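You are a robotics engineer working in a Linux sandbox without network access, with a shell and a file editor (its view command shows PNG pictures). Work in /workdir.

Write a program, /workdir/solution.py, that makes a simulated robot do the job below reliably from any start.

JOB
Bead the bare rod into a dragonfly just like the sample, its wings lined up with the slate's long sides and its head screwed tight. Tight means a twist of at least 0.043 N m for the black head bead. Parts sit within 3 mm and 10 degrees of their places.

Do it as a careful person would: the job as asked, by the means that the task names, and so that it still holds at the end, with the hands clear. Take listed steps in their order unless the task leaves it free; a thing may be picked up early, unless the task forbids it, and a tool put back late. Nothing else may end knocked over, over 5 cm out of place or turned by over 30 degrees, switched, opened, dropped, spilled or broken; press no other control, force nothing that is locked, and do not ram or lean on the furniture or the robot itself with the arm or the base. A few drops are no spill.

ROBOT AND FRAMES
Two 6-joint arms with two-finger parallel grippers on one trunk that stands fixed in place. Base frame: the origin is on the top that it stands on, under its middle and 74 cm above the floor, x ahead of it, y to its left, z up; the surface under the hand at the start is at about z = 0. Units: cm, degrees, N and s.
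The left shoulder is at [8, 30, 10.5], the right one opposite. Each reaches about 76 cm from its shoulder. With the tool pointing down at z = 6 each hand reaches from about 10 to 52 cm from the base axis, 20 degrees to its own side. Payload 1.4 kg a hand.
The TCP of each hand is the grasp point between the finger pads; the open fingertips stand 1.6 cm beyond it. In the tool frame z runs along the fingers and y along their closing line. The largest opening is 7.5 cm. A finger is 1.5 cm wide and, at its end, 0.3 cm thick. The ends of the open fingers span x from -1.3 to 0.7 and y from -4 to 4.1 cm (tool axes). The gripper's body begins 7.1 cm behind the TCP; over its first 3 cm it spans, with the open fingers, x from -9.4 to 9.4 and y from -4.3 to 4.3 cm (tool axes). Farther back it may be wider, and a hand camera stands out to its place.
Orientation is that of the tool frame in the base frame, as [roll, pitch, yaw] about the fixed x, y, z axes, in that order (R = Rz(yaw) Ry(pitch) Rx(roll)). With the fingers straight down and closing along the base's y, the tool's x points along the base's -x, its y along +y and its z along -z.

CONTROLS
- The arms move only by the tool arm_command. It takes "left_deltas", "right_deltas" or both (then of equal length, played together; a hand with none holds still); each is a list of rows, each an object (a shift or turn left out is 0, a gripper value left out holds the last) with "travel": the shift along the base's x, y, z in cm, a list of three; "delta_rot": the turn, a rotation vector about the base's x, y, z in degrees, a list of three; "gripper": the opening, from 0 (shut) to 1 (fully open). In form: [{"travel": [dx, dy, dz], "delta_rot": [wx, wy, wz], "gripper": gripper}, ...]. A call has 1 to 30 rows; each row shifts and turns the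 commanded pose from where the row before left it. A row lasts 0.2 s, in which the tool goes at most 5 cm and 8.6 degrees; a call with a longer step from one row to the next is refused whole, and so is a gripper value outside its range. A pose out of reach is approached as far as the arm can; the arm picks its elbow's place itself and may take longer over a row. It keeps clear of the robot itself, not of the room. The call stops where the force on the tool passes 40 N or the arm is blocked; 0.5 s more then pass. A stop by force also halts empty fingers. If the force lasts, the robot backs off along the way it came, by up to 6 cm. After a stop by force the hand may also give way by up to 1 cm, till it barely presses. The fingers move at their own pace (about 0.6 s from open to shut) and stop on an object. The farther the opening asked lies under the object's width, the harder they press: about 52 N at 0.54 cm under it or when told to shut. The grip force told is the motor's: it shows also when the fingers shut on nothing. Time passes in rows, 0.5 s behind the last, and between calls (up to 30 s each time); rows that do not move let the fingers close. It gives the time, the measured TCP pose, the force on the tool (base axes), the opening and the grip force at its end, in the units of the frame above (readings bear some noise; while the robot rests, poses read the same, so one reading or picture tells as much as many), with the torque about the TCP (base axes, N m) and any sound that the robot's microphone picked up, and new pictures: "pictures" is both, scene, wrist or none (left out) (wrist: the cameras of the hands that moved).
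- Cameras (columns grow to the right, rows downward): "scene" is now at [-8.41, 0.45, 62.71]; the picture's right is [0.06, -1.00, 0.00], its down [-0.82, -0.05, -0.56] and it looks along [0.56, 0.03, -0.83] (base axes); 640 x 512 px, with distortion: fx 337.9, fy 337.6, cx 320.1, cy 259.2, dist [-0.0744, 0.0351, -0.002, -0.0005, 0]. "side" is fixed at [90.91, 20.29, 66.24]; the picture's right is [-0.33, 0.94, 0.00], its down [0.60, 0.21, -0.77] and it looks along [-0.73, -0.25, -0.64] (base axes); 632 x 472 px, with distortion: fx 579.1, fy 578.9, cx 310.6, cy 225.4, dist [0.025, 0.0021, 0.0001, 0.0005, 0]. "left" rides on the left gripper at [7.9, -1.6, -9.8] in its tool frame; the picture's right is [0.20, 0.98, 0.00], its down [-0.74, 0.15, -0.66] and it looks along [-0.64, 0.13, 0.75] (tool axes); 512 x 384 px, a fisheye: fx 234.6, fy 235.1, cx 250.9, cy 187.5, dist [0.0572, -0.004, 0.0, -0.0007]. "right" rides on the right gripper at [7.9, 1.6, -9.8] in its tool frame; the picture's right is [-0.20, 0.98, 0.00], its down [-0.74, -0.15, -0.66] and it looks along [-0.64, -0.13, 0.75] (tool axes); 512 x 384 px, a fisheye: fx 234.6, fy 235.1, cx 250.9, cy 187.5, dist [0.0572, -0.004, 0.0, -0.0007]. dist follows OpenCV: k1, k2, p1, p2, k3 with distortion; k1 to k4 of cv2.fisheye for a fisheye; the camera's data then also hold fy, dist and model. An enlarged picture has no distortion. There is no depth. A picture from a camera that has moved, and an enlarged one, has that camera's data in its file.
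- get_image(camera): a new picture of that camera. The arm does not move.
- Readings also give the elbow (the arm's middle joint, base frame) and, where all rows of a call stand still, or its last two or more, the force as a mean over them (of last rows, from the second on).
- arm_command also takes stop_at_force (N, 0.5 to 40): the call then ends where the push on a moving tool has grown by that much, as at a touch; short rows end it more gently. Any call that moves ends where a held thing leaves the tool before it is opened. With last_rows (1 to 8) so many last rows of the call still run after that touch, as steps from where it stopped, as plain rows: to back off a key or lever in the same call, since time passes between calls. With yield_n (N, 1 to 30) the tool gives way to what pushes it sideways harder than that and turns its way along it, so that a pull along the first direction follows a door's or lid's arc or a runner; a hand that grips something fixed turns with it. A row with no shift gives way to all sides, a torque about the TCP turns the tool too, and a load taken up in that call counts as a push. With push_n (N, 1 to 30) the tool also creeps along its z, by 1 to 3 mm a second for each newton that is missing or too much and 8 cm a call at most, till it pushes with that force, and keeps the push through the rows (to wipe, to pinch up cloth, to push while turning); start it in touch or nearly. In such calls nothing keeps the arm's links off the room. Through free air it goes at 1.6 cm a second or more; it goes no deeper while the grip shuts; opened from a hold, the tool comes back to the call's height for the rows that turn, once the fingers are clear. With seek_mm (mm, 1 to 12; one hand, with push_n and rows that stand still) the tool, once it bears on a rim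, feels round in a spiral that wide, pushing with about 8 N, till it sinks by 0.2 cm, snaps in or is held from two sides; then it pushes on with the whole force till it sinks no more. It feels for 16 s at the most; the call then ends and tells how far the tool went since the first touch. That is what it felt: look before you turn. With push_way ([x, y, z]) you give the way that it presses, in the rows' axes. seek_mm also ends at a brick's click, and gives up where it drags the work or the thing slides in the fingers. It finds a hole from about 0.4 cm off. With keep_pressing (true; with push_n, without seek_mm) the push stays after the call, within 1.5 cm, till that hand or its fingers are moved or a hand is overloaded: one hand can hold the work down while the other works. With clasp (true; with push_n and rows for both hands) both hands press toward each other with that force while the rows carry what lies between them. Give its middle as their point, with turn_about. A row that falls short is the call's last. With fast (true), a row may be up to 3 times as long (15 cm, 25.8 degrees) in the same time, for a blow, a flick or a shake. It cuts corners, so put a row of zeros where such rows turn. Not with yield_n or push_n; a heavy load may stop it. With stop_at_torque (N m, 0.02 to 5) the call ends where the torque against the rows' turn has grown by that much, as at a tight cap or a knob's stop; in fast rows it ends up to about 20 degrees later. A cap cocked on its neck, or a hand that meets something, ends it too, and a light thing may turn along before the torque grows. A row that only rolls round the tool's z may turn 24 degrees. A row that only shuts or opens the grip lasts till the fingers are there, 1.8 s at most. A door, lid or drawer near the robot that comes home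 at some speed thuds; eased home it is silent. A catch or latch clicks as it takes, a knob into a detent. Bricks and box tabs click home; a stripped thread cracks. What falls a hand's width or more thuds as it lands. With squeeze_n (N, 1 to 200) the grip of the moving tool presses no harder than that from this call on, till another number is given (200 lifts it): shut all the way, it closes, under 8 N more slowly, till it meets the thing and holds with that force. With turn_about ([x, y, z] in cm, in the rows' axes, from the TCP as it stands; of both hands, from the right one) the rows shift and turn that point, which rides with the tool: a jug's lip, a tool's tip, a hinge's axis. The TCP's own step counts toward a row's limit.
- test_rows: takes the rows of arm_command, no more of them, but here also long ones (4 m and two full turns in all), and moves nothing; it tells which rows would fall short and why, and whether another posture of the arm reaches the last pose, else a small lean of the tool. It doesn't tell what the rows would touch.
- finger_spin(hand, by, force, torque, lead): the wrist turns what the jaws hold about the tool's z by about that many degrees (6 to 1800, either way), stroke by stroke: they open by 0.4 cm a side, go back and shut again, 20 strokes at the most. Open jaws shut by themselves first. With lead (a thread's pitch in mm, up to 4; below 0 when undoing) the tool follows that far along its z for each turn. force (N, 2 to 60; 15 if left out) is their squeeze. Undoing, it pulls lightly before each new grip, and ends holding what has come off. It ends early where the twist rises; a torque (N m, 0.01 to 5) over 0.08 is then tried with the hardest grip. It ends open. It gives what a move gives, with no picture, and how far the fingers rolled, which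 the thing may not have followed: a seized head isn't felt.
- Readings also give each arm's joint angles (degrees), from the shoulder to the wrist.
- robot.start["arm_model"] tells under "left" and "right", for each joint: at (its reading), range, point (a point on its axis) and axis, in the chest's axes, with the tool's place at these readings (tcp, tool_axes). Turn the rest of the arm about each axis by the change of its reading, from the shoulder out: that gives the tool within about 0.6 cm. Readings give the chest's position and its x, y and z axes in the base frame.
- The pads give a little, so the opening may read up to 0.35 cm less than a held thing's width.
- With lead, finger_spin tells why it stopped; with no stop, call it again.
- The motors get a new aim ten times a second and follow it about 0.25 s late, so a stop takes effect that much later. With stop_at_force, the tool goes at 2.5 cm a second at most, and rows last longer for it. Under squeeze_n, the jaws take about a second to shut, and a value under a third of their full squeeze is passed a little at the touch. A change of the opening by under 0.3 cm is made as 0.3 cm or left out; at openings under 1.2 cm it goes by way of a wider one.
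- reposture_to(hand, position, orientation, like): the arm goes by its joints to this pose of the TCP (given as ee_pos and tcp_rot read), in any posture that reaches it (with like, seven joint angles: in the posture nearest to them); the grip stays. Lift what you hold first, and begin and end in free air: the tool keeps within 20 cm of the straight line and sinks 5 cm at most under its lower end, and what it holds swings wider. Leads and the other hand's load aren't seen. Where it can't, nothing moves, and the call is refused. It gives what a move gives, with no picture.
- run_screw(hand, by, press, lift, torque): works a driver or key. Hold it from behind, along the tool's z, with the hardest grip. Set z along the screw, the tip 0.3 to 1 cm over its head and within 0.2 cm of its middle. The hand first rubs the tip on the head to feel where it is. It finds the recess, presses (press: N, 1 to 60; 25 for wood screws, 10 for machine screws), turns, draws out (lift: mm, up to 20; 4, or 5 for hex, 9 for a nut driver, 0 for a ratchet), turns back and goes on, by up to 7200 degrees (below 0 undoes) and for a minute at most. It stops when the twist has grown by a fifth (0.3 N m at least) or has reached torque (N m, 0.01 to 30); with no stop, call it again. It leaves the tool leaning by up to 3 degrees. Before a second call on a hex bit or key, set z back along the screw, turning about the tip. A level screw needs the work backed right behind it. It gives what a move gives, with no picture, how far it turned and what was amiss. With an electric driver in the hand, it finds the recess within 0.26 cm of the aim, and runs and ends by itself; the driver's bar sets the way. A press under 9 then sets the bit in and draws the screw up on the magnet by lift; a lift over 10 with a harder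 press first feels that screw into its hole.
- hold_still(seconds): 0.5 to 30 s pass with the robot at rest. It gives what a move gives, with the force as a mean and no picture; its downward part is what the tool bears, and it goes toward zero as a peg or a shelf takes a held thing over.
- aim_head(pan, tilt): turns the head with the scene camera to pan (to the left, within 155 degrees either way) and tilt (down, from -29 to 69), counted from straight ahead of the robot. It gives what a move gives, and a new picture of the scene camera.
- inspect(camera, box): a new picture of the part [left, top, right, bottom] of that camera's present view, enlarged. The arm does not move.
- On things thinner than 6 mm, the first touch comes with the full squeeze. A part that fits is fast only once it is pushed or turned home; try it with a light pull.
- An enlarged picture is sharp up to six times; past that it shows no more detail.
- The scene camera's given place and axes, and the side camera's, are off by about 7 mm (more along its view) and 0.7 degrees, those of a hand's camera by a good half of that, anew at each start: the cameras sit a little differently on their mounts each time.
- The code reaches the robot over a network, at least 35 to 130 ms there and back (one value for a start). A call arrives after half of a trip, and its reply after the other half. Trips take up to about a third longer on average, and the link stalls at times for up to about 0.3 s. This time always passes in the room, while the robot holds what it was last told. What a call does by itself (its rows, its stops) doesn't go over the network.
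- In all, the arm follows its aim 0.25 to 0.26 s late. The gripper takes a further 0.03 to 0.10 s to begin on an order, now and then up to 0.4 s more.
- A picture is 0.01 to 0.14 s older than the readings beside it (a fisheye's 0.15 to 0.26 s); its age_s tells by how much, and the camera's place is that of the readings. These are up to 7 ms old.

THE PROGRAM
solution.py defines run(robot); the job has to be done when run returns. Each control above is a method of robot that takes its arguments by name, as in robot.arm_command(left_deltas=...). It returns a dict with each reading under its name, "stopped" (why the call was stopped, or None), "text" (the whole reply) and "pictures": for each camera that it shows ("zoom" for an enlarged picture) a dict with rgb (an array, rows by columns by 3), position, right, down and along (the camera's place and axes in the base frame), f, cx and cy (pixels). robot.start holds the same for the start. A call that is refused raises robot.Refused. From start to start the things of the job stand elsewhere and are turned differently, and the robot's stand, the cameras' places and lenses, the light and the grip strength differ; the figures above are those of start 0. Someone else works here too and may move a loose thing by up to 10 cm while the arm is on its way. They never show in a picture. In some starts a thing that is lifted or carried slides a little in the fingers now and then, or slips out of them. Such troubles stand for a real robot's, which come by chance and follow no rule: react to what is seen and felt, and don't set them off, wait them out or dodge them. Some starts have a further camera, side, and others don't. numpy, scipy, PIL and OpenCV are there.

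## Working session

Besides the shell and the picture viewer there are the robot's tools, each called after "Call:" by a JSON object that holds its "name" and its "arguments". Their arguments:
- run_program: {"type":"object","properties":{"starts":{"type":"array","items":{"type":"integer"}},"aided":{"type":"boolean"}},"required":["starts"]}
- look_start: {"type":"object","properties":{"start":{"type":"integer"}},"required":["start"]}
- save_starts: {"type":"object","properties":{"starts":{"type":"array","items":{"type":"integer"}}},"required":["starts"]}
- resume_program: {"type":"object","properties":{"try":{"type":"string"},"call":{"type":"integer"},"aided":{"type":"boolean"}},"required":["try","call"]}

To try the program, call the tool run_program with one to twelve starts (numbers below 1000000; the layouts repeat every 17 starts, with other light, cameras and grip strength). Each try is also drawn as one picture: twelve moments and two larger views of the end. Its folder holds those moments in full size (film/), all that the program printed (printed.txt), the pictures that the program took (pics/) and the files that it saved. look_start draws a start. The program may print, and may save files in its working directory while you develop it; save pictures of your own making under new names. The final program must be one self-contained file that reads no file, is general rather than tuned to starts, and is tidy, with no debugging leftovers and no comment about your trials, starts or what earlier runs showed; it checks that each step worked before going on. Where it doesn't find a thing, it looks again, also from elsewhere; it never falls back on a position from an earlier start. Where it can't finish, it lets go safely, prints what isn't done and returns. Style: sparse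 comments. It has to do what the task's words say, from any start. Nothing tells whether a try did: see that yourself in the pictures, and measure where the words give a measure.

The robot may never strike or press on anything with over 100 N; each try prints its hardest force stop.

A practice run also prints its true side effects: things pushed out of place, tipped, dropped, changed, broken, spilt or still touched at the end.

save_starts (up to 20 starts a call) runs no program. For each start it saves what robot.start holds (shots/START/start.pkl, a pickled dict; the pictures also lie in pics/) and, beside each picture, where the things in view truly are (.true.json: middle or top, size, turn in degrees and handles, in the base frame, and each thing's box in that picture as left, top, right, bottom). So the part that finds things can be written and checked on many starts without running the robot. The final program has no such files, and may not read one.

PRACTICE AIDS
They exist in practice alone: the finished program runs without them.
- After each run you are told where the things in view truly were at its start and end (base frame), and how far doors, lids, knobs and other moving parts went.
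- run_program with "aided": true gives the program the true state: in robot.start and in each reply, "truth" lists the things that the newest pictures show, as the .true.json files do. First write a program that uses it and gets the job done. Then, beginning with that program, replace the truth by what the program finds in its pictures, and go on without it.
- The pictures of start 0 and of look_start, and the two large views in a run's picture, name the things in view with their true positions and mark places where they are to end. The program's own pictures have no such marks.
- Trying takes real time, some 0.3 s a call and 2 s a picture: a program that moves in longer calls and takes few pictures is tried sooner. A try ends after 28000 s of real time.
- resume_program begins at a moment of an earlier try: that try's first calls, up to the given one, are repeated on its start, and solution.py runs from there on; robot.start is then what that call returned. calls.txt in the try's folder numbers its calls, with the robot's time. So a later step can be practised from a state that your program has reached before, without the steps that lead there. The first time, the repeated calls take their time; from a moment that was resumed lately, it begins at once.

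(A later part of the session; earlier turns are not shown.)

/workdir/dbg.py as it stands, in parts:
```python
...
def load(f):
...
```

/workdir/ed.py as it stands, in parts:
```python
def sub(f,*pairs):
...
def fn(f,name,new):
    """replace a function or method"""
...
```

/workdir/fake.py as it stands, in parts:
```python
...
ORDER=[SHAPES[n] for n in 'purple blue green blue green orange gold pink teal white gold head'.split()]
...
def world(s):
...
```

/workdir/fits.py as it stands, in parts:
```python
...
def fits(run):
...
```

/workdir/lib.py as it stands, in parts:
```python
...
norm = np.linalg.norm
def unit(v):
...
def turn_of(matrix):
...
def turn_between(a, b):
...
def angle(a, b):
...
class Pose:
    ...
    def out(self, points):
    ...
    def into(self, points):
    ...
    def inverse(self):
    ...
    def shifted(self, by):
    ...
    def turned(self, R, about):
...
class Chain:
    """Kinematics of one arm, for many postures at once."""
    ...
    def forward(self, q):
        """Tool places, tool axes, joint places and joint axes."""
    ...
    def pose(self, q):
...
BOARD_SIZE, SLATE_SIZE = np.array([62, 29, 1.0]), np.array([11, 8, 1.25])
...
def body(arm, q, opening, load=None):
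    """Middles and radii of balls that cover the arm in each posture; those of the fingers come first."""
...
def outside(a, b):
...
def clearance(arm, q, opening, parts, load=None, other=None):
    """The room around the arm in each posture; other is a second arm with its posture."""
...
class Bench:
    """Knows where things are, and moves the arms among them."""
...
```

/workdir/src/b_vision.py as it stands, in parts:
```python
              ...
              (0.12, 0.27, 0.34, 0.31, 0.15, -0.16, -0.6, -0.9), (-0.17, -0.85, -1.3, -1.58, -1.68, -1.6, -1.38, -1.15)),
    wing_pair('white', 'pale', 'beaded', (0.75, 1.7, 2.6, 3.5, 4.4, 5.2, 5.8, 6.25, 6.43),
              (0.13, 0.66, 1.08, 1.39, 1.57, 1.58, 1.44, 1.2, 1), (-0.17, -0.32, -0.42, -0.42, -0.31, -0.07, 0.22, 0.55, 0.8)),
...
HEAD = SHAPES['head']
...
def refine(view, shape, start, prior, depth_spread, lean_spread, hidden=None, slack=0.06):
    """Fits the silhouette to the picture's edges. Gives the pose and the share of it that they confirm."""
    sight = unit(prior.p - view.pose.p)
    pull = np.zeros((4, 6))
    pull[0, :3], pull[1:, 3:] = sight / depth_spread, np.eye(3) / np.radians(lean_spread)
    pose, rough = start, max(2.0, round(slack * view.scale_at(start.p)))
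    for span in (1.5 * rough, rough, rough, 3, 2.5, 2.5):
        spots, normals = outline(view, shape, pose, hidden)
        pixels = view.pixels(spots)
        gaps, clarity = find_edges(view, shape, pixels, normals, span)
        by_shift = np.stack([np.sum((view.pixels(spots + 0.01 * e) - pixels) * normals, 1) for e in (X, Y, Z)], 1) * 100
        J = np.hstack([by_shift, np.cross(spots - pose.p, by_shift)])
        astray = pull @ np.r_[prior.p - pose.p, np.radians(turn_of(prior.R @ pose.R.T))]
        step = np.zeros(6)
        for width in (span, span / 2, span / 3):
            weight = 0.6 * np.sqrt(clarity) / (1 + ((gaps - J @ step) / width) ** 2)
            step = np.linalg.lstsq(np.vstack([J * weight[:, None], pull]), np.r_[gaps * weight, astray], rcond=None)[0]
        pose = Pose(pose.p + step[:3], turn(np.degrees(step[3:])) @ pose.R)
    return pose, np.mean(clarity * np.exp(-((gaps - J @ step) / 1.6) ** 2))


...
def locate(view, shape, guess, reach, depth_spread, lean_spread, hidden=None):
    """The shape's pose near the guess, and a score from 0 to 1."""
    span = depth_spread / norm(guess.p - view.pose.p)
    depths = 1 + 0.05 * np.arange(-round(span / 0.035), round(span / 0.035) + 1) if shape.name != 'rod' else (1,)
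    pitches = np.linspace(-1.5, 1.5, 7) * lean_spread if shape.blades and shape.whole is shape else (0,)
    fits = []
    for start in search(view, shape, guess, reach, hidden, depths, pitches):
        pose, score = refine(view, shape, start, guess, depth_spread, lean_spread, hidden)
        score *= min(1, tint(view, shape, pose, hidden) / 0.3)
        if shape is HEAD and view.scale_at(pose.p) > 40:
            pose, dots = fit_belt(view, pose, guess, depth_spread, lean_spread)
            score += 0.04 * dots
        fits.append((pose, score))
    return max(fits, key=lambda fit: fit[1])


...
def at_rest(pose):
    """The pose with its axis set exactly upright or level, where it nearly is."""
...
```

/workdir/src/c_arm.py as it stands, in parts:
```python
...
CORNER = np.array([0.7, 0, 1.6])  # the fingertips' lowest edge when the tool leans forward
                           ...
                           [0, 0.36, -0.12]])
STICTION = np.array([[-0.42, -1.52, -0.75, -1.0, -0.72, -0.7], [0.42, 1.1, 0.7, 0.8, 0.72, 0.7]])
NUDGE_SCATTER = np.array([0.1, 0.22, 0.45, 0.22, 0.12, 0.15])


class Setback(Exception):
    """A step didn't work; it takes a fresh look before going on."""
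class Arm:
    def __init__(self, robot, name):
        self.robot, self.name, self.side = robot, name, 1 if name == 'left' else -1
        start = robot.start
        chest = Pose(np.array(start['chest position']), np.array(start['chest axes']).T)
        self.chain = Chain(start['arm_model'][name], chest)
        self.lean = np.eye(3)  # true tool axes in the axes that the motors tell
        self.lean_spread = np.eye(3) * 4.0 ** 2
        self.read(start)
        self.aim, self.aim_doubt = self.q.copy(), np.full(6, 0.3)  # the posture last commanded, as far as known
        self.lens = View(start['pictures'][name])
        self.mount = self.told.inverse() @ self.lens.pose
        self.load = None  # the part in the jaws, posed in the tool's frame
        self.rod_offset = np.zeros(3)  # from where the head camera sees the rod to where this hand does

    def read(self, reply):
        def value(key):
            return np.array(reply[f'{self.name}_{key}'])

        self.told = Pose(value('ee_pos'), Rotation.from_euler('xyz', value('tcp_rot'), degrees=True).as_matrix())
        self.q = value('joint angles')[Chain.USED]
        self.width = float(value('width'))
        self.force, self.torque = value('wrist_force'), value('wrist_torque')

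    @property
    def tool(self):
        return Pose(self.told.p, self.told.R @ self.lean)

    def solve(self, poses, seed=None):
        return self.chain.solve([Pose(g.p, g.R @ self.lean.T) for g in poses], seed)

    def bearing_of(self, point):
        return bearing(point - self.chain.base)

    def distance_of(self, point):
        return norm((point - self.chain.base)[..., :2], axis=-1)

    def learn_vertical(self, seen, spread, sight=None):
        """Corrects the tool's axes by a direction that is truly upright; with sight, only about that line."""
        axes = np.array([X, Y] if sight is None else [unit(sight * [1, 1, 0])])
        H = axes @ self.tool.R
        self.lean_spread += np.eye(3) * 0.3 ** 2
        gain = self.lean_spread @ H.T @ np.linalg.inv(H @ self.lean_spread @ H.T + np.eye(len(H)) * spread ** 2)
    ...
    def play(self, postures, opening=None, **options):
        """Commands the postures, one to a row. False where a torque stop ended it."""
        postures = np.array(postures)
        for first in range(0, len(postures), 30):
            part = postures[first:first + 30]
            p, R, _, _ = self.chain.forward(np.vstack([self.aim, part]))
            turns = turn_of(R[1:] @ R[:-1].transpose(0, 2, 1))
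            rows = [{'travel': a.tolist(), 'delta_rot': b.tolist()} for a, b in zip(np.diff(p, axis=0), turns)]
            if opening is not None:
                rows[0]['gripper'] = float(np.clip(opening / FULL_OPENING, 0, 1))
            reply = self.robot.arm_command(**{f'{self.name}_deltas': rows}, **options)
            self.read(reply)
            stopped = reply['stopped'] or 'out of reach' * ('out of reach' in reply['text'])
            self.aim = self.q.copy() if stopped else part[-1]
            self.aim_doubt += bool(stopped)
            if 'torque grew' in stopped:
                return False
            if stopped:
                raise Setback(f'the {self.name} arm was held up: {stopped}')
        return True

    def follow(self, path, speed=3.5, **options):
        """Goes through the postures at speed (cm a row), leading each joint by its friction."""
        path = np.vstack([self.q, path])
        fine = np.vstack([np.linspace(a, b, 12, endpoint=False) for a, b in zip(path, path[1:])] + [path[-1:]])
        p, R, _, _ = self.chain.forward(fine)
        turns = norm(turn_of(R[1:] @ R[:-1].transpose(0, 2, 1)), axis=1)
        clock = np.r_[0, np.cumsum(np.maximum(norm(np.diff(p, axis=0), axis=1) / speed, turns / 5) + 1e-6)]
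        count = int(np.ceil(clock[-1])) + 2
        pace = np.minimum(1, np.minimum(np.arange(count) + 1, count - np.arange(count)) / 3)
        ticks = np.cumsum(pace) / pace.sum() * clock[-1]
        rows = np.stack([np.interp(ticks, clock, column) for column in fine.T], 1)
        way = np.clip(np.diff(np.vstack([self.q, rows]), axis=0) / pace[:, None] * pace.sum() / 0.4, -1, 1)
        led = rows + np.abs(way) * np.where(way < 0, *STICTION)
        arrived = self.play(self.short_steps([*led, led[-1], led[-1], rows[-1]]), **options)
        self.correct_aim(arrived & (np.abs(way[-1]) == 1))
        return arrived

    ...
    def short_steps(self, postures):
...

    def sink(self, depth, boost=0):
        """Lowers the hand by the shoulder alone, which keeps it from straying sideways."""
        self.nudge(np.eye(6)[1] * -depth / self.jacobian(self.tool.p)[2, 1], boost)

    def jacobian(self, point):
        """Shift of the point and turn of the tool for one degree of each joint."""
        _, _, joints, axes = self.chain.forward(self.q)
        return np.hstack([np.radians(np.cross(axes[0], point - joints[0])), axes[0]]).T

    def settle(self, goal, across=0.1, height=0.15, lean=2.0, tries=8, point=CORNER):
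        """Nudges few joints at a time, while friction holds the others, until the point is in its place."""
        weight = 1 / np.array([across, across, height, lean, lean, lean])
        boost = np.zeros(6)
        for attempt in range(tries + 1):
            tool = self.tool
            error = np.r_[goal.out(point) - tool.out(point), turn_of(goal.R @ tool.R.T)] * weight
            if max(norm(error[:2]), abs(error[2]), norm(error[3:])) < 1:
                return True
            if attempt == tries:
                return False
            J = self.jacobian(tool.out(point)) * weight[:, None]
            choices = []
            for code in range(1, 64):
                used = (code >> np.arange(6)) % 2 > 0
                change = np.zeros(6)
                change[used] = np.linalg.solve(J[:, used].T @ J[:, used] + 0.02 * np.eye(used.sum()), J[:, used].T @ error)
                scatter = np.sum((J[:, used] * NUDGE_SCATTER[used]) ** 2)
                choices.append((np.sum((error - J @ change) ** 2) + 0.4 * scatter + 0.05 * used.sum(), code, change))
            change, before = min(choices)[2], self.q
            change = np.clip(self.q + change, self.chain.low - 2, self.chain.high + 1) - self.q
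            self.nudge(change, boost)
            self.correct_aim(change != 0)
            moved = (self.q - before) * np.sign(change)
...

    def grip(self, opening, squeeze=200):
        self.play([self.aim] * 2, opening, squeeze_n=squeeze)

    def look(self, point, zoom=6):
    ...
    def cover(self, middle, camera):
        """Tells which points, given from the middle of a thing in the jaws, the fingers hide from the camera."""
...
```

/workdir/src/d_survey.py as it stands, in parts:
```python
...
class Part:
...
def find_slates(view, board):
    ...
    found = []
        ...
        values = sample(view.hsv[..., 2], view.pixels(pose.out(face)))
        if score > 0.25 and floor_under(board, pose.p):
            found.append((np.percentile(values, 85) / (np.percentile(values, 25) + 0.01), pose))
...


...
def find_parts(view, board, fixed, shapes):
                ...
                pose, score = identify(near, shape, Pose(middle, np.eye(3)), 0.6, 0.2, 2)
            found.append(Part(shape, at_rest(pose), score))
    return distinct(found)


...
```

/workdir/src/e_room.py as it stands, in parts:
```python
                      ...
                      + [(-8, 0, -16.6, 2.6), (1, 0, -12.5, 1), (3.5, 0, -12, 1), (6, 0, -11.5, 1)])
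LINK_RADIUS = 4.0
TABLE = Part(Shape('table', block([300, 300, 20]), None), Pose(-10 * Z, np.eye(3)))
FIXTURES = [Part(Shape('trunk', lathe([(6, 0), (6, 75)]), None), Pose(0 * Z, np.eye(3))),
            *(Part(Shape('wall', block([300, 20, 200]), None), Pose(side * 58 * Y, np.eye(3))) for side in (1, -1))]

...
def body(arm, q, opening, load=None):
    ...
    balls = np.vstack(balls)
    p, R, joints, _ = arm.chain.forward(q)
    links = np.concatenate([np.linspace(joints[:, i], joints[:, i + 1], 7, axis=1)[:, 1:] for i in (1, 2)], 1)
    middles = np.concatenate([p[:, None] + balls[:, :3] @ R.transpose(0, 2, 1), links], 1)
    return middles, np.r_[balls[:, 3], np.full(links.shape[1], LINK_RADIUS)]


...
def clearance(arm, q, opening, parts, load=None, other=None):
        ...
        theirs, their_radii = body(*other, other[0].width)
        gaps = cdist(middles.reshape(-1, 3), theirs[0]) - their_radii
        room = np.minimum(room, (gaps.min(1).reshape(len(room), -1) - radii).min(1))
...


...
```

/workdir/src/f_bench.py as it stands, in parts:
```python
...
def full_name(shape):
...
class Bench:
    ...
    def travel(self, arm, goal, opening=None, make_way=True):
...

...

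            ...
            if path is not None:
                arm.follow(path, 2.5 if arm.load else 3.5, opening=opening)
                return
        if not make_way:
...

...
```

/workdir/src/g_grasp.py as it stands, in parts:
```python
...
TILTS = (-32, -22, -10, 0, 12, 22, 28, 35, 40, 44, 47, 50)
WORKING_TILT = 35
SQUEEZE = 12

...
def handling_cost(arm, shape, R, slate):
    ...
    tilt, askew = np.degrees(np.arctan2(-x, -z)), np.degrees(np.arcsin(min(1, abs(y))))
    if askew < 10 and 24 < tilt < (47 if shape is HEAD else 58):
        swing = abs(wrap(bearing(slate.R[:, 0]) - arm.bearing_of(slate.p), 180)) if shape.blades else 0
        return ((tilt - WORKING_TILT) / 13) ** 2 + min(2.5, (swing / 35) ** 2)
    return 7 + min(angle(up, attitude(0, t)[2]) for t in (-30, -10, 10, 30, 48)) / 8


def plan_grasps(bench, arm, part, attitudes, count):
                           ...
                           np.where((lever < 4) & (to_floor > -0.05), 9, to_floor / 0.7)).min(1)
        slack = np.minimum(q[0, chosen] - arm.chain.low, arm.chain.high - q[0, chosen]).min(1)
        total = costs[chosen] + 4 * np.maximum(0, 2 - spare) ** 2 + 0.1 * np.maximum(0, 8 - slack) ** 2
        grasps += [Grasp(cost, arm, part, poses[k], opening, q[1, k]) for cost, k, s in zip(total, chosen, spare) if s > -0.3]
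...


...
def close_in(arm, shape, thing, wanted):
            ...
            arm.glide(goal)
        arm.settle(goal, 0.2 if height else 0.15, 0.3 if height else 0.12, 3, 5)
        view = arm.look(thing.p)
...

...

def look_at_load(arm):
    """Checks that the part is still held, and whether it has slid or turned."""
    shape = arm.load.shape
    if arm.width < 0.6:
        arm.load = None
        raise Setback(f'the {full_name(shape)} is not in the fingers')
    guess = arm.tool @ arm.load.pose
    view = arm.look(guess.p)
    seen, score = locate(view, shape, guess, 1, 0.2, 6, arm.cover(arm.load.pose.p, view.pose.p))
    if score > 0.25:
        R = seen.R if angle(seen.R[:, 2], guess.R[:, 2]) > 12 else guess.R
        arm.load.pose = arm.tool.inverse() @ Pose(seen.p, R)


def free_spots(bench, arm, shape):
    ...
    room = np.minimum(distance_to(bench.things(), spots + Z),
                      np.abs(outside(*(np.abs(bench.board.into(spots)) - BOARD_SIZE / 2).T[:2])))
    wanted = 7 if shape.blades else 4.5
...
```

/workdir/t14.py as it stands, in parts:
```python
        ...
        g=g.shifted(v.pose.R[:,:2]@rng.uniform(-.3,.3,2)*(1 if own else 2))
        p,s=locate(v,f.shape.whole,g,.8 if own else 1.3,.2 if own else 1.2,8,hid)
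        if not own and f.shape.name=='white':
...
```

```bash
cd /workdir && head -8 runs/013_start0/printed.txt | cut -c1-170; echo ...; sed -n 28,73p runs/013_start0/printed.txt | grep -v "^$" | cut -c1-190 | tail -32; cat > t16.py <<'E'
from fake import *
import re,ast
l=[l for l in open('runs/017_start12/log.txt') if 'REACH' in l][0]
a,b=re.findall(r'\[\[.*?\]\]',l);J=np.array(ast.literal_eval(a))[:,Chain.USED];P=np.array(ast.literal_eval(b))
B=Bench(Rb);L,R=B.arms;print(clearance(L,P,3.3,[],None,(R,J[1])))
m,r=body(L,P[20],3.3);m2,r2=body(R,J[1],7.5);d=cdist(m[0],m2[0])-r[:,None]-r2;i,j=np.unravel_index(d.argmin(),d.shape);print(i,j,m[0,i],m2[0,j],L.chain.pose(P[20]).p,R.chain.pose(J[1]).p)
E
python t16.py
```

```text
seen [50.04 -8.01  1.76] [-0.    0.01  1.  ] 0.7681847382477817
corrected [50.03 -7.98  1.77] [-0.28 -0.04  0.2 ]
glide err [-0.05  0.12  0.03]
settle True [-0.05  0.12  0.03] [-1.  -0.2  0.7]
seen [50.02 -7.9   1.76] [0.   0.01 1.  ] 0.7527637250054093
settle True [-0.03  0.03 -0.04] [0.3 0.  0.2]
seen [50.09 -7.82  1.75] [-0.01 -0.    1.  ] 0.7083903704138887
width 2.09
...
9 0.04 4  [37.85  5.45 18.59] ph 7.6 az 6 0.02 2.08 [37.5, 5.5, 18.7] 149.0 0.0 
10 0.04 4  [37.78  5.44 18.61] ph 1.2 az 6 0.05 2.08 [37.5, 5.5, 18.7] 77.0 0.0 
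11 0.04 4  [37.81  5.45 18.59] ph 11.1 az 6 0.04 2.08 [37.5, 5.5, 18.7] 5.0 0.0 
12 0.04 4  [37.88  5.44 18.55] ph 4.6 az 6 0.09 2.08 [37.5, 5.5, 18.7] -67.0 0.0 
13 0.04 4  [37.78  5.44 18.58] ph 15.0 az 6 0.02 2.08 [37.5, 5.5, 18.7] -139.0 0.0 
14 0.04 4  [37.82  5.45 18.53] ph 7.2 az 6 0.03 2.07 [37.5, 5.5, 18.6] 148.0 0.0 
15 0.04 4  [37.79  5.5  18.52] ph 1.2 az 6 -0.03 2.05 [37.5, 5.5, 18.6] 76.0 0.0 
16 0.04 4  [37.84  5.44 18.5 ] ph 10.0 az 6 0.06 2.07 [37.5, 5.5, 18.6] 4.0 0.0 
17 0.04 4  [37.82  5.48 18.48] ph 4.6 az 6 0.05 2.07 [37.5, 5.5, 18.6] -68.0 0.0 
18 0.04 4  [37.82  5.54 18.47] ph 13.1 az 5 0.03 1.99 [37.5, 5.5, 18.6] -139.0 0.0 
19 0.04 4  [37.79  5.5  18.47] ph 7.1 az 5 -0.01 2.09 [37.5, 5.5, 18.6] 148.0 0.0 
20 0.04 4  [37.82  5.5  18.47] ph 15.2 az 6 0.02 2.08 [37.5, 5.5, 18.6] 77.0 0.0 
21 0.04 4  [37.76  5.45 18.47] ph 12.5 az 6 0.04 2.02 [37.5, 5.5, 18.5] 6.0 0.0 
22 0.04 4  [37.79  5.53 18.44] ph 5.1 az 6 0.03 1.98 [37.3, 5.6, 18.5] -66.0 -1.0 
23 0.04 4  [37.68  5.69 18.42] ph 16.2 az 5 -0.01 1.99 [37.3, 5.6, 18.5] -138.0 -1.0 
24 0.04 4  [37.73  5.56 18.44] ph 9.2 az 6 0.08 2.01 [37.4, 5.6, 18.5] 152.0 -1.0 
25 0.04 4  [37.65  5.7  18.38] ph 4.1 az 5 0.05 1.98 [37.1, 5.6, 18.5] 79.0 -1.0 
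26 0.04 4  [37.66  5.69 18.37] ph 13.3 az 5 0.01 1.99 [37.3, 5.6, 18.5] 6.0 -1.0 
27 0.04 4  [37.66  5.65 18.38] ph 5.9 az 6 -0.01 1.99 [37.3, 5.6, 18.5] -66.0 -1.0 
28 0.04 4  [37.63  5.73 18.35] ph 16.1 az 6 0.09 1.99 [37.3, 5.7, 18.4] -138.0 -1.0 
29 0.04 4  [37.7   5.72 18.33] ph 7.4 az 41 -0.17 2.0 [37.3, 5.7, 18.4] -171.0 -1.0 stopped in row 10 (right hand): the torque grew by the amount asked; the commanded pose is
30 0.04 4  [37.64  5.62 18.31] ph 7.7 az 6 0.08 2.09 [36.6, 5.1, 18.5] 179.0 -18.0 
31 0.04 4  [36.79  4.71 18.3 ] ph 13.5 az 66 -0.12 2.12 [36.5, 4.8, 18.4] 179.0 -18.0 stopped in row 6 (right hand): the torque grew by the amount asked; the commanded pose is 
32 0.07 4  [36.8   4.73 18.28] ph 13.2 az 5 0.05 2.08 [36.0, 4.2, 18.4] 179.0 -29.0 
33 0.07 4  [36.36  4.14 18.29] ph 2.7 az 7 0.01 2.11 [36.0, 4.2, 18.4] 179.0 -32.0 
34 0.1 4  [36.3   4.11 18.28] ph 16.1 az 5 0.03 2.07 [34.7, 3.5, 18.4] 179.0 -53.0 
35 0.1 4  [35.07  3.41 18.28] ph 12.2 az 6 0.09 2.13 [34.6, 3.4, 18.4] 179.0 -56.0 
36 0.2 4  [34.84  3.33 18.29] ph 8.9 az 5 0.02 2.08 [33.8, 2.9, 18.4] 179.0 -69.0 
37 1 4  [34.16  2.86 18.29] ph 12.3 az 8 0.11 2.14 [33.5, 3.2, 18.4] 179.0 -89.0 
38 1 8  [33.86  3.1  18.31] ph 8.0 az 8 0.05 2.06 [33.5, 3.4, 18.4] 179.0 -136.0 
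39 1 16  [33.86  3.39 18.29] ph 10.5 az 6 0.04 2.02 [33.2, 3.3, 18.4] -181.0 154.0 
40 1 32  [33.56  3.27 18.3 ] ph 6.1 az 6 0.09 2.0 [33.1, 3.2, 18.4] -181.0 79.0 
[4.01 5.   5.   5.   5.   5.   5.   5.   5.   4.89 3.63 3.36 3.22 3.44 3.4  3.7  3.81 4.34 3.82 3.82 4.   4.   4.   3.71]
44 9 [20.13  2.33 16.08] [24.86  1.85 20.82] [17.02  3.27  5.74] [27.54 -1.51 20.26]
```

```bash
cd /workdir && grep -v "measure_gap\|look_at_load\|close_in\|find_tip" runs/017_start5/log.txt | cut -c1-620 | head -9; grep -v "choose_grasp\|look_at_load\|close_in\|examine\|find_tip.*->\|measure_gap.*\] ax" runs/017_start13/log.txt | sed 's/TRUE slate \[[^]]*\] y[-0-9.]* t[0-9]* |//' | cut -c1-120 | awk '!(/measure_gap/ && n++%6)' | head -50
```

```text
10#19 survey [41.97 -6.03  2.8 ]z[0. 0. 1.]x-0 ['pu', 'bl', 'gr', 'bl', 'gr', 'or', 'go', 'pi', 'te', 'wh', 'go', 'he'] blue[35.9  6.4  0.6]t0s1.3 purple[ 35.4 -15.1   1.7]t0s1.2 green[40.   1.6  1.6]t0s1.2 yellow[25.7 -4.5  1.6]t0s1.2 red[57.6  1.   1.7]t0s1.2 gold[13.5 -8.8  1.4]t0s1.2 orange[ 43.3 -16.7   1.6]t0s1.2 pink[ 64.8 -23.4   1.9]t0s1.2 green[65.1 -6.6  1.7]t0s1.2 teal[27.9  5.4  1.6]t0s1.2 white[ 59.6 -16.7   2.6]t0s1.0 gold[52.8 -7.7  1.5]t0s1.0 head[23.1  8.8  0.9]t0s0.8
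26#23 choose_grasp  purple[ 35.43 -15.03   1.74]z[-0.  0.  1.]x0s1.22 0.00 -> G(6.9 l purple az-88 t47 sl0 w3.0) 
34#27 examine L purple[ 35.43 -15.03   1.74]z[-0.  0.  1.]x0s1.22 -> [ 35.58 -15.11   2.32]z[0.03 0.02 1.  ]x-0 TRUE purple [35.7, -14.5, 1.8] y127.0 t0
98#101 slide_on  L 0.33 -> True 
100#102 HEARD  thud
102#104 is_threaded  R -> True TRUE slate [42.5, -5.5, 9.5] y-180.0 t0 | purple [42.5, -5.5, 3.6] y180.0 t0
102#104 choose_grasp  blue[35.94  6.54  0.64]z[-0. -0.  1.]x-0s1.25 0.00 -> None 
112#119 survey [42.07 -5.87  2.8 ]z[0. 0. 1.]x-0 ['pu', 'bl', 'gr', 'bl', 'gr', 'or', 'go', 'pi', 'te', 'wh', 'go', 'he'] blue[36.   6.6  0.7]t0s1.2 green[40.1  1.7  1.6]t0s1.2 red[57.8  1.1  1.7]t0s1.2 gold[13.6 -8.6  1.4]t0s1.2 yellow[25.8 -4.4  1.6]t0s1.2 orange[ 43.4 -16.6   1.6]t0s1.2 pink[ 64.9 -23.3   1.9]t0s1.2 green[65.3 -6.4  1.7]t0s1.2 teal[28.   5.5  1.6]t0s1.2 white[ 59.7 -16.6   2.6]t0s1.1 gold[52.9 -7.5  1.5]t0s1.0 head[23.2  8.9  0.9]t0s0.9
112#119 choose_grasp  blue[35.97  6.59  0.66]z[-0. -0.  1.]x0s1.23 0.50 -> None 
10#19 survey [39.1   4.25  2.8 ]z[0. 0. 1.]x-1 ['pu', 'bl', 'gr', 'bl', 'gr', 'or', 'go', 'pi', 'te', 'wh', 'go', 'he'] 
93#85 slide_on  R 0.35 -> True 
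95#86 HEARD  thud
97#88 is_threaded  L -> True  purple [38.6, 4.5, 3.6] y75.0 t0
136#111 touch_down L 2.50 -> True 
140#114 set_down  L -> None 
190#162 slide_on  R 0.49 -> True 
192#163 HEARD  thud
194#165 is_threaded  L -> True  blue [38.3, 27.6, 4.8] y-59.0 t166 | blue [26.8, -5.4, 1.7] y42.0 t0
252#224 slide_on  R 0.37 -> False 
306#268 touch_down R 2.50 -> True 
310#271 set_down  R -> None 
318#286 survey [38.95  4.16  2.8 ]z[0. 0. 1.]x-1 ['pu', 'bl', 'gr', 'bl', 'gr', 'or', 'go', 'pi', 'te', 'wh', 'go', 'he'
362#312 touch_down R 2.50 -> True 
367#315 set_down  R -> None 
422#366 slide_on  L 0.49 -> True 
423#367 HEARD  thud
425#369 is_threaded  R -> True  green [21.5, -12.0, 0.7] y63.0 t180 | green [62.1, 2.7, 1.7] y-18.0 t0
475#422 slide_on  L 0.44 -> True 
476#423 HEARD  thud
478#425 is_threaded  R -> True  blue [38.6, 4.4, 7.9] y-90.0 t180 | blue [38.6, 4.5, 5.1] y22.0 t0
520#455 touch_down R 2.50 -> True 
524#458 set_down  R -> None 
569#507 slide_on  R 0.50 -> True 
573#510 is_threaded  L -> True  green [38.6, 4.4, 9.3] y41.0 t180 | green [38.6, 4.4, 6.5] y-28.0 t0
622#559 slide_on  L 0.54 -> True 
626#562 is_threaded  R -> True  orange [38.6, 4.5, 10.7] y-127.0 t0
742#663 slide_on  R 0.42 -> True 
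746#666 is_threaded  L -> True  gold [32.6, 18.5, 1.5] y-175.0 t0 | gold [38.6, 4.4, 11.9] y-32.0 t0
822#739 slide_on  L 0.50 -> True 
826#742 is_threaded  R -> True  pink [38.6, 4.5, 12.4] y177.0 t0
900#819 slide_on  R 0.61 -> False 
912#826 touch_down R 2.50 -> True 
917#829 set_down  R -> None 
925#844 survey [38.95  4.2   2.8 ]z[0. 0. 1.]x-1 ['pu', 'bl', 'gr', 'bl', 'gr', 'or', 'go', 'pi', 'te', 'wh', 'go', 'he'
1102#984 touch_down R 2.50 -> True 
1107#987 set_down  R -> None 
1114#1002 survey [38.95  4.19  2.8 ]z[0. 0. 1.]x-1 ['pu', 'bl', 'gr', 'bl', 'gr', 'or', 'go', 'pi', 'te', 'wh', 'go', 'h
1168#1049 slide_on  L 0.56 -> True 
1172#1052 is_threaded  R -> True  large [38.6, 4.5, 14.3] y-122.0 t0
1175#1053 STOP stopped in row 12 (left hand): the arm was blocked (forearm on something outside); the commanded pose is 
1183#1068 survey [38.95  4.19  2.8 ]z[0. 0. 1.]x-1 ['pu', 'bl', 'gr', 'bl', 'gr', 'or', 'go', 'pi', 'te', 'wh', 'go', 'h
1236#1104 measure_gap  L -> None ax[-0.02 -0.01]  white [39.2, 4.3, 18.5] y-1.0 t3
1278#1149 find_tip  L !! the rod is not where it was
1290#1154 touch_down L 2.50 -> True 
1295#1157 set_down  L -> None 
1303#1172 survey [39.    4.16  2.8 ]z[0. 0. 1.]x-1 ['pu', 'bl', 'gr', 'bl', 'gr', 'or', 'go', 'pi', 'te', 'wh', 'go', 'h
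1350#1196 find_tip  L !! the rod is not where it was
1361#1201 touch_down L 2.50 -> True 
1366#1204 set_down  L -> None 
```

```bash
cd /workdir && cat > t17.py <<'E'
from fake import *
for s in range(17):
    b,st,sa,loose=world(s);out=[]
    for p in loose:
        d=outside(*(np.abs(b.into(p.pose.p))-BOARD_SIZE/2)[:2])
        if -.8<d<2.2 and p.shape in ORDER:out.append(f'{p.shape.name}{p.pose.p} d{d:.1f} t{angle(p.pose.R[:,2],Z):.0f}')
    print(s,b.p[:2],*out)
print([(p.shape.name,p.pose.p) for p in world(5)[3] if p.shape.name=='blue'],world(5)[2].p)
E
python t17.py; cat mos.py t5.py | cut -c1-200
```

```text
0 [37.5  6.5] green[15.2 -8.9  0.7] d0.9 t0 blue[20.8 -9.1  0.7] d1.1 t0 gold[57.  -9.4  0.5] d1.4 t0 head[49.8 -7.9  2. ] d-0.1 t0
1 [39.1  6. ]
2 [37.5  6.5]
3 [37.5  6.5] pink[21.7 20.9  1.7] d-0.1 t7
4 [42.2  5.5]
5 [42.5 -6.5] blue[ 41.4 -20.6   1.7] d-0.4 t0 pink[ 64.8 -22.6   1.7] d1.6 t7 head[23.4  9.2  1. ] d1.2 t0
6 [42.5  6.5] orange[35.2 22.9  0.7] d1.9 t0 head[74.9  2.5  1. ] d1.4 t0
7 [37.6  6.3]
8 [37.5  6.5] pink[38.7 21.1  1.7] d0.1 t7 teal[15.8 -7.3  1.8] d-0.7 t0
9 [37.5  6.5] green[35.1 -7.5  1.7] d-0.5 t0 pink[23.5 23.   1.2] d2.0 t0 teal[30.4 -9.2  1.1] d1.2 t32 gold[25.6 -9.4  0.5] d1.4 t0
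10 [37.5  6.5] purple[36.1 20.6  1.8] d-0.4 t0 gold[32.7 -9.3  0.5] d1.3 t0
11 [43.1  5.9] blue[23.2 -8.7  1.7] d-0.6 t0 pink[38.8 21.2  1.7] d0.9 t7
12 [39.9  6.3] blue[25.2 -8.   1.7] d-0.2 t0 green[53.6 -7.7  1.7] d-0.5 t0
13 [38.6  5.5]
14 [37.5  6.5] blue[31.9 23.   0.7] d2.0 t0 green[15.6 -9.8  0.7] d1.8 t0 green[67.8  4.1  1.7] d-0.7 t0 pink[18.  21.4  1.7] d0.4 t7
15 [37.5  6.5] blue[26.6 -9.7  0.7] d1.7 t0 green[56.6 -9.4  0.7] d1.4 t0 gold[36.6 21.9  0.8] d0.9 t90 pink[18.8 21.3  1.2] d0.3 t0
16 [40.   7.1] green[23.2 -7.3  0.7] d0.8 t0 head[60.3 -8.   2. ] d-0.5 t0
[('blue', array([ 41.4, -20.6,   1.7])), ('blue', array([35.5,  6.8,  1.7]))] [ 26.  -15.5   2.8]
from lib import *
import dbg,pickle,glob,lay
def mosaics():
    for f in sorted(glob.glob('/workdir/runs/*/mosaic.pkl')):
        s=int(f.split('start')[1].split('/')[0]);yield s,View(pickle.load(open(f,'rb'))[0]),lay.truth(s%17)
from mos import *
import time,sys
ORDER=[SHAPES[n] for n in 'purple blue green blue green orange gold pink teal white gold head'.split()]
def nm(t): return next(n for n in list(SHAPES)+['board','stand','sample'] if n in t['name'])
for s,v,T in mosaics():
    if sys.argv[1:] and str(s) not in sys.argv:continue
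    t0=time.time();p0=v.pose;G={nm(t):t for t in T};b=find_board(v);st,sa=find_slates(v,b);off=(st.p-G['stand']['centre'])*[1,1,0]
    e=lambda p,n:f"{(p.p-G[n]['centre']-off)[:2]} {wrap(bearing(p.R[:,0])-G[n]['yaw'],180):.1f}"
    t1=time.time()
    P=find_parts(v,b,stacked(sa,ORDER)+[Part(SLATE,st),Part(SLATE,sa),Part(rod_shape(15),st.shifted(Z*15.2))],SHAPES.values())
    print(s,round(v.pose.p[2]-p0.p[2],2),turn_of(v.pose.R@p0.R.T)[:2],off[:2],e(b,'board'),e(st,'stand'),e(sa,'sample'),f'{t1-t0:.1f} {time.time()-t1:.1f}')
    left=list(P);lo=9;worst=0
    for t in T:
        n=nm(t)
        if n not in SHAPES:continue
        c=[p for p in left if p.shape.name==n and norm((p.pose.p-off-t['centre'])[:2])<1.5]
        if not c:print('   MISSING',n,t['centre']);continue
        p=c[0];left.remove(p);tl=angle(p.pose.R[:,2],Z);d=p.pose.p-off-t['centre'];lo=min(lo,p.score);worst=max(worst,norm(d[:2]))
        dy=wrap(bearing(p.pose.R[:,0])-t['yaw'],180) if p.shape.blades else 0
        if abs(wrap(tl-t['tilt'],180))>12 or norm(d[:2])>.7 or p.score<.5 or abs(dy)>4 or t['tilt']%180>10:print('   ',n,f"{p.score:.2f} tilt {tl:.0f}/{t['tilt']} dyaw {dy:.0f}",d)
    print(f'    low {lo:.2f} worst {worst:.2f} extra',[(p.shape.name,round(float(p.score),2),p.pose.p.round().tolist()[:2]) for p in left])
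```

```bash
cd /workdir && cat > t18.py <<'E'
from fits import *
for run in ('17_12','17_13'):
    out={};sc=[]
    for f in fits(run):
        if f.shape.name=='rod':rod=f
        if f.caller=='is_threaded':sc.append(f'{f.shape.name}{f.score:.2f}')
        if f.caller!='see_load' or rod.call!=f.call or f.shape.blades:continue
        own=f.args[0]==.5;s=unit(f.pose.p-f.cam.p)
        out.setdefault((f.shape.name,own),[]).append((turn_of(turn_between(f.pose.R[:,2],rod.pose.R[:,2]))@s,turn_of(turn_between(Z,rod.pose.R[:,2]))@s,f.score,rod.score))
    print(*sc)
    for k,v in out.items():v=np.array(v);print(k,len(v),'lean',v[:,0].mean().round(1),v[:,0].std().round(1),'rod',v[:,1].mean().round(1),v[:,1].std().round(1),'score',np.percentile(v[:,2],[5,50]),np.percentile(v[:,3],[5,50]))
E
python t18.py
```

```text
purple0.74 blue0.69 green0.73 blue0.76 green0.71 orange0.82 gold0.67 pink0.57 teal0.66 white0.29 gold0.33
('purple', True) 13 lean -1.2 0.5 rod -0.9 0.1 score [0.56 0.59] [0.64 0.74]
('purple', False) 13 lean 1.1 0.9 rod 3.5 0.1 score [0.68 0.7 ] [0.77 0.78]
('blue', True) 21 lean -1.0 1.8 rod -1.0 0.7 score [0.52 0.58] [0.76 0.78]
('blue', False) 21 lean -0.8 0.9 rod -1.5 1.7 score [0.62 0.75] [0.67 0.77]
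('green', True) 22 lean 1.2 0.6 rod -0.7 0.3 score [0.58 0.64] [0.67 0.79]
('green', False) 22 lean 0.5 1.1 rod -3.4 0.4 score [0.67 0.7 ] [0.74 0.77]
('orange', True) 9 lean -0.6 0.3 rod -1.1 0.0 score [0.49 0.52] [0.61 0.75]
('orange', False) 9 lean -0.5 0.7 rod 0.6 0.1 score [0.65 0.66] [0.66 0.68]
('gold', True) 34 lean 0.4 0.8 rod 0.0 0.2 score [0.53 0.57] [0.58 0.8 ]
('gold', False) 34 lean 1.5 1.9 rod -1.9 0.3 score [0.69 0.76] [0.69 0.77]
('teal', True) 9 lean 1.0 0.3 rod -0.3 0.1 score [0.55 0.57] [0.62 0.68]
('teal', False) 9 lean 0.7 0.4 rod -2.4 0.1 score [0.66 0.7 ] [0.71 0.73]
('head', True) 10 lean -0.3 0.7 rod -1.5 0.3 score [0.7  0.77] [0.53 0.56]
('head', False) 10 lean 1.7 0.9 rod -1.8 0.5 score [0.6  0.72] [0.62 0.71]
purple0.70 blue0.67 green0.76 blue0.76 green0.73 orange0.82 gold0.71 pink0.68 teal0.70
('purple', True) 9 lean 2.5 0.6 rod 1.6 0.0 score [0.56 0.59] [0.7  0.72]
('purple', False) 9 lean -1.8 0.7 rod -5.2 0.1 score [0.45 0.49] [0.74 0.76]
('blue', True) 19 lean -1.1 2.3 rod -0.4 0.7 score [0.56 0.64] [0.82 0.83]
('blue', False) 19 lean -2.3 0.4 rod -2.6 2.9 score [0.56 0.64] [0.77 0.78]
('green', True) 35 lean -0.5 1.7 rod -0.8 0.9 score [0.52 0.63] [0.72 0.85]
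('green', False) 35 lean -1.5 0.8 rod -3.2 2.3 score [0.55 0.62] [0.75 0.78]
('orange', True) 10 lean -1.4 0.4 rod -0.8 0.1 score [0.59 0.59] [0.8  0.82]
('orange', False) 10 lean -1.8 0.7 rod -0.3 0.0 score [0.7  0.72] [0.8  0.82]
('gold', True) 11 lean -0.7 0.8 rod -0.4 0.1 score [0.28 0.3 ] [0.61 0.68]
('gold', False) 11 lean -5.3 0.9 rod -3.3 0.1 score [0.52 0.56] [0.74 0.76]
('teal', True) 37 lean 0.5 1.2 rod -0.3 0.1 score [0.51 0.61] [0.65 0.72]
('teal', False) 37 lean 1.0 1.6 rod -2.5 1.5 score [0.5  0.54] [0.69 0.73]
```

```bash
cd /workdir && cp -r src /tmp/src_017 && python - <<'E'
from ed import *
f='src/b_vision.py'
sub(f,"(0.75, 1.7, 2.6, 3.5, 4.4, 5.2, 5.8, 6.25, 6.43)","(0.75, 1.75, 2.65, 3.6, 4.5, 5.3, 5.9, 6.35, 6.55)",
"pull[0, :3], pull[1:, 3:] = sight / depth_spread, np.eye(3) / np.radians(lean_spread)","pull[0, :3], pull[1:, 3:] = sight / depth_spread, (prior.R / np.radians(lean_spread)).T",
"np.linspace(-1.5, 1.5, 7) * lean_spread if","np.linspace(-1.5, 1.5, 7) * np.max(lean_spread) if")

f='src/c_arm.py'
sub(f,"""STICTION = np.array([[-0.42, -1.52, -0.75, -1.0, -0.72, -0.7], [0.42, 1.1, 0.7, 0.8, 0.72, 0.7]])
NUDGE_SCATTER = np.array([0.1, 0.22, 0.45, 0.22, 0.12, 0.15])
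""","""STICTION = np.array([0.42, 1.3, 0.72, 0.9, 0.72, 0.7])  # how far a joint's command has to lead it
ROCKING = np.outer(np.repeat(np.linspace(1.4, 0.8, 9) * (-1) ** np.arange(9), 2), STICTION * [1, -1, 1, 1, 1, 1])
""",
"""        self.aim, self.aim_doubt = self.q.copy(), np.full(6, 0.3)  # the posture last commanded, as far as known
""","""        self.aim, self.aim_doubt = self.q.copy(), np.full(6, 0.3)  # where the last command would rest, friction apart
""",
"""        self.rod_offset = np.zeros(3)  # from where the head camera sees the rod to where this hand does
""","""        self.watching, self.rod_offsets = False, {False: np.zeros(3), True: np.zeros(3)}
""",
"""    def solve(self, poses, seed=None):
""","""    @property
    def rod_offset(self):
        \"\"\"From where the head camera sees the rod to where this hand does, from near by or from its watching place.\"\"\"
        return self.rod_offsets[self.watching]

    @rod_offset.setter
    def rod_offset(self, offset):
        self.rod_offsets[self.watching] = offset

    def solve(self, poses, seed=None):
""",
"""    def bearing_of(self, point):
""","""    def slack(self, q):
        return np.minimum(q - self.chain.low, self.chain.high - q).min(-1)

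    def bearing_of(self, point):
""",
"""            self.aim = self.q.copy() if stopped else part[-1]
            self.aim_doubt += bool(stopped)
""","""            self.aim_doubt += 1 if stopped else 0.005 + (0.01 * norm(part[-1] - self.aim)) ** 2
            self.aim = self.q.copy() if stopped else part[-1]
""",
"led = rows + np.abs(way) * np.where(way < 0, *STICTION)","led = rows + way * STICTION",
"self.correct_aim(arrived & (np.abs(way[-1]) == 1))","self.correct_aim(0.5, arrived & (np.abs(way[-1]) == 1))")
fn(f,'correct_aim','''
    def correct_aim(self, scatter, moved=True):
        """Commands are relative, so where the joints come to rest shows how the true aim differs."""
        gain = moved * self.aim_doubt / (self.aim_doubt + scatter ** 2)
        self.aim = self.aim + gain * np.clip(self.q - self.aim, -3, 3)
        self.aim_doubt *= 1 - gain
''')
fn(f,'nudge','''
    def settle(self, goal, across, height, tries, point=CORNER):
        """Rocks the joints about their goal, less and less, so that friction can't hold them off it."""
        q = self.solve([goal], self.q)[0][0]
        for _ in range(tries):
            miss = goal.out(point) - self.tool.out(point)
            if norm(miss[:2]) < across and abs(miss[2]) < height and norm(turn_of(goal.R @ self.tool.R.T)) < 2:
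                break
            lag = np.outer(np.clip(0.85 - np.arange(len(ROCKING)) / 7, 0, 1), self.q - q)
            self.play(self.short_steps([*(q + lag + ROCKING), q]))
            self.correct_aim(0.2)
''')
fn(f,'sink','''
    def shoulder_sweep(self, point):
        """How the point shifts for one degree of the shoulder."""
        _, _, joints, axes = self.chain.forward(self.q)
        return np.radians(np.cross(axes[0, 1], point - joints[0, 1]))
''')
fn(f,'jacobian','''
    def sink(self, depth, boost=0):
        """Lowers the hand by the shoulder alone, which keeps it from straying sideways."""
        change = np.eye(6)[1] * -depth / self.shoulder_sweep(self.tool.p)[2]
        led = self.q + change + np.sign(change) * STICTION * (1 + boost)
        self.play(self.short_steps([led, led, led, self.q + change]))

    def press_down(self, force):
        self.play([self.aim] * 12, push_n=force, push_way=[0, 0, -1], keep_pressing=True)
        self.aim_doubt += 4
''')
s=open('/workdir/'+f).read();a=s.index("    def settle(self, goal, across=0.1");b=s.index("    def grip(");open('/workdir/'+f,'w').write(s[:a]+s[b:])

f='src/e_room.py'
sub(f,"side * 58 * Y","side * 55 * Y",
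"""    p, R, joints, _ = arm.chain.forward(q)
    links = np.concatenate([np.linspace(joints[:, i], joints[:, i + 1], 7, axis=1)[:, 1:] for i in (1, 2)], 1)
""","""    p, R, joints, axes = arm.chain.forward(q)
    shoulder, elbow, wrist = joints.transpose(1, 0, 2)[1:4]
    crook = elbow + 0.15 * (wrist - elbow) + 0.2 * np.cross(wrist - elbow, axes[:, 2])
    links = np.concatenate([np.linspace(shoulder, elbow, 7, axis=1)[:, 1:], np.linspace(crook, wrist, 6, axis=1)], 1)
""","LINK_RADIUS = 4.0\n","LINK_RADIUS = 4.0\nARM_GAP = 1.8  # the room that the robot itself wants between its arms\n",
"gaps = cdist(middles.reshape(-1, 3), theirs[0]) - their_radii","gaps = cdist(middles.reshape(-1, 3), theirs[0]) - their_radii - ARM_GAP")

f='src/d_survey.py'
fn(f,'floor_under','''
def past_edges(board, point):
    """How far the point lies beyond the board's ends and beyond its sides."""
    return np.abs(board.into(point))[..., :2] - BOARD_SIZE[:2] / 2


def floor_under(board, point):
    return BOARD_SIZE[2] * (past_edges(board, point).max(-1) < 0.4)


def beside_board(board, part):
    """Where a bead on the table seems to reach into the board, shifts it clear."""
    past = past_edges(board, part.pose.p)
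    if 0.4 <= past.max() < part.shape.radius + 0.1:
        outward = board.R[:, past.argmax()] * np.sign(board.into(part.pose.p)[past.argmax()])
        part.pose = part.pose.shifted(outward * (part.shape.radius + 0.1 - past.max()))
    return part
''')
sub(f,"found.append(Part(shape, at_rest(pose), score))","found.append(beside_board(board, Part(shape, at_rest(pose), score)))")

f='src/g_grasp.py'
sub(f,"WORKING_TILT = 35\n","",
"""    if askew < 10 and 24 < tilt < (47 if shape is HEAD else 58):
""","""    least = np.interp(arm.distance_of(slate.p), [40, 49, 58], [27, 37, 49])  # what the wrist needs over the rod
    if askew < 10 and least < tilt < 58:
""","return ((tilt - WORKING_TILT) / 13) ** 2 +","return ((tilt - max(38, least + 5)) / 13) ** 2 +",
"""        slack = np.minimum(q[0, chosen] - arm.chain.low, arm.chain.high - q[0, chosen]).min(1)
""","","np.maximum(0, 8 - slack) ** 2","np.maximum(0, 8 - arm.slack(q[0, chosen])) ** 2",
"arm.settle(goal, 0.2 if height else 0.15, 0.3 if height else 0.12, 3, 5)","arm.settle(goal, 0.3 if height else 0.2, 0.4 if height else 0.14, 3)",
"np.abs(outside(*(np.abs(bench.board.into(spots)) - BOARD_SIZE / 2).T[:2])))","np.abs(outside(*past_edges(bench.board, spots).T)))")
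fn(f,'look_at_load','''
def look_at_load(arm):
    """Checks that the part is still held, and whether it has slid or turned."""
    shape = arm.load.shape
    if arm.width < 0.6:
        arm.load = None
        raise Setback(f'the {full_name(shape)} is not in the fingers')
    guess = arm.tool @ arm.load.pose
    view = arm.look(guess.p, 4.5 if shape.blades else 6)
    seen, score = locate(view, shape.whole, guess, 0.8, 0.2, 4 if shape.blades else 6, arm.cover(arm.load.pose.p, view.pose.p))
    if score > 0.25:
        R = seen.R if shape.blades or angle(seen.R[:, 2], guess.R[:, 2]) > 12 else guess.R
        arm.load.pose = arm.tool.inverse() @ Pose(seen.p, R)
''')

f='src/f_bench.py'
sub(f,"""                arm.follow(path, 2.5 if arm.load else 3.5, opening=opening)
""","""                arm.watching = False
                arm.follow(path, 2.5 if arm.load else 3.5, opening=opening)
""")
E
python build.py && sed -i 's/1.2,8,hid/1.2,4 if own else np.array([3,8,3]),hid/' t14.py && rm -f v/m.png && python t14.py own 3 && cat > t16.py <<'E'
from fake import *
B=Bench(Rb);L,R=B.arms
m,r=body(L,L.q,3);print(m[0,-7:].round(1))
E
python t16.py
```

```text
14
[[19.2 29.9 34.4]
 [22.8 29.8 39.6]
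 [27.1 29.8 38.8]
 [31.5 29.7 37.9]
 [35.8 29.7 37.1]
 [40.1 29.6 36.3]
 [44.4 29.6 35.4]]
```

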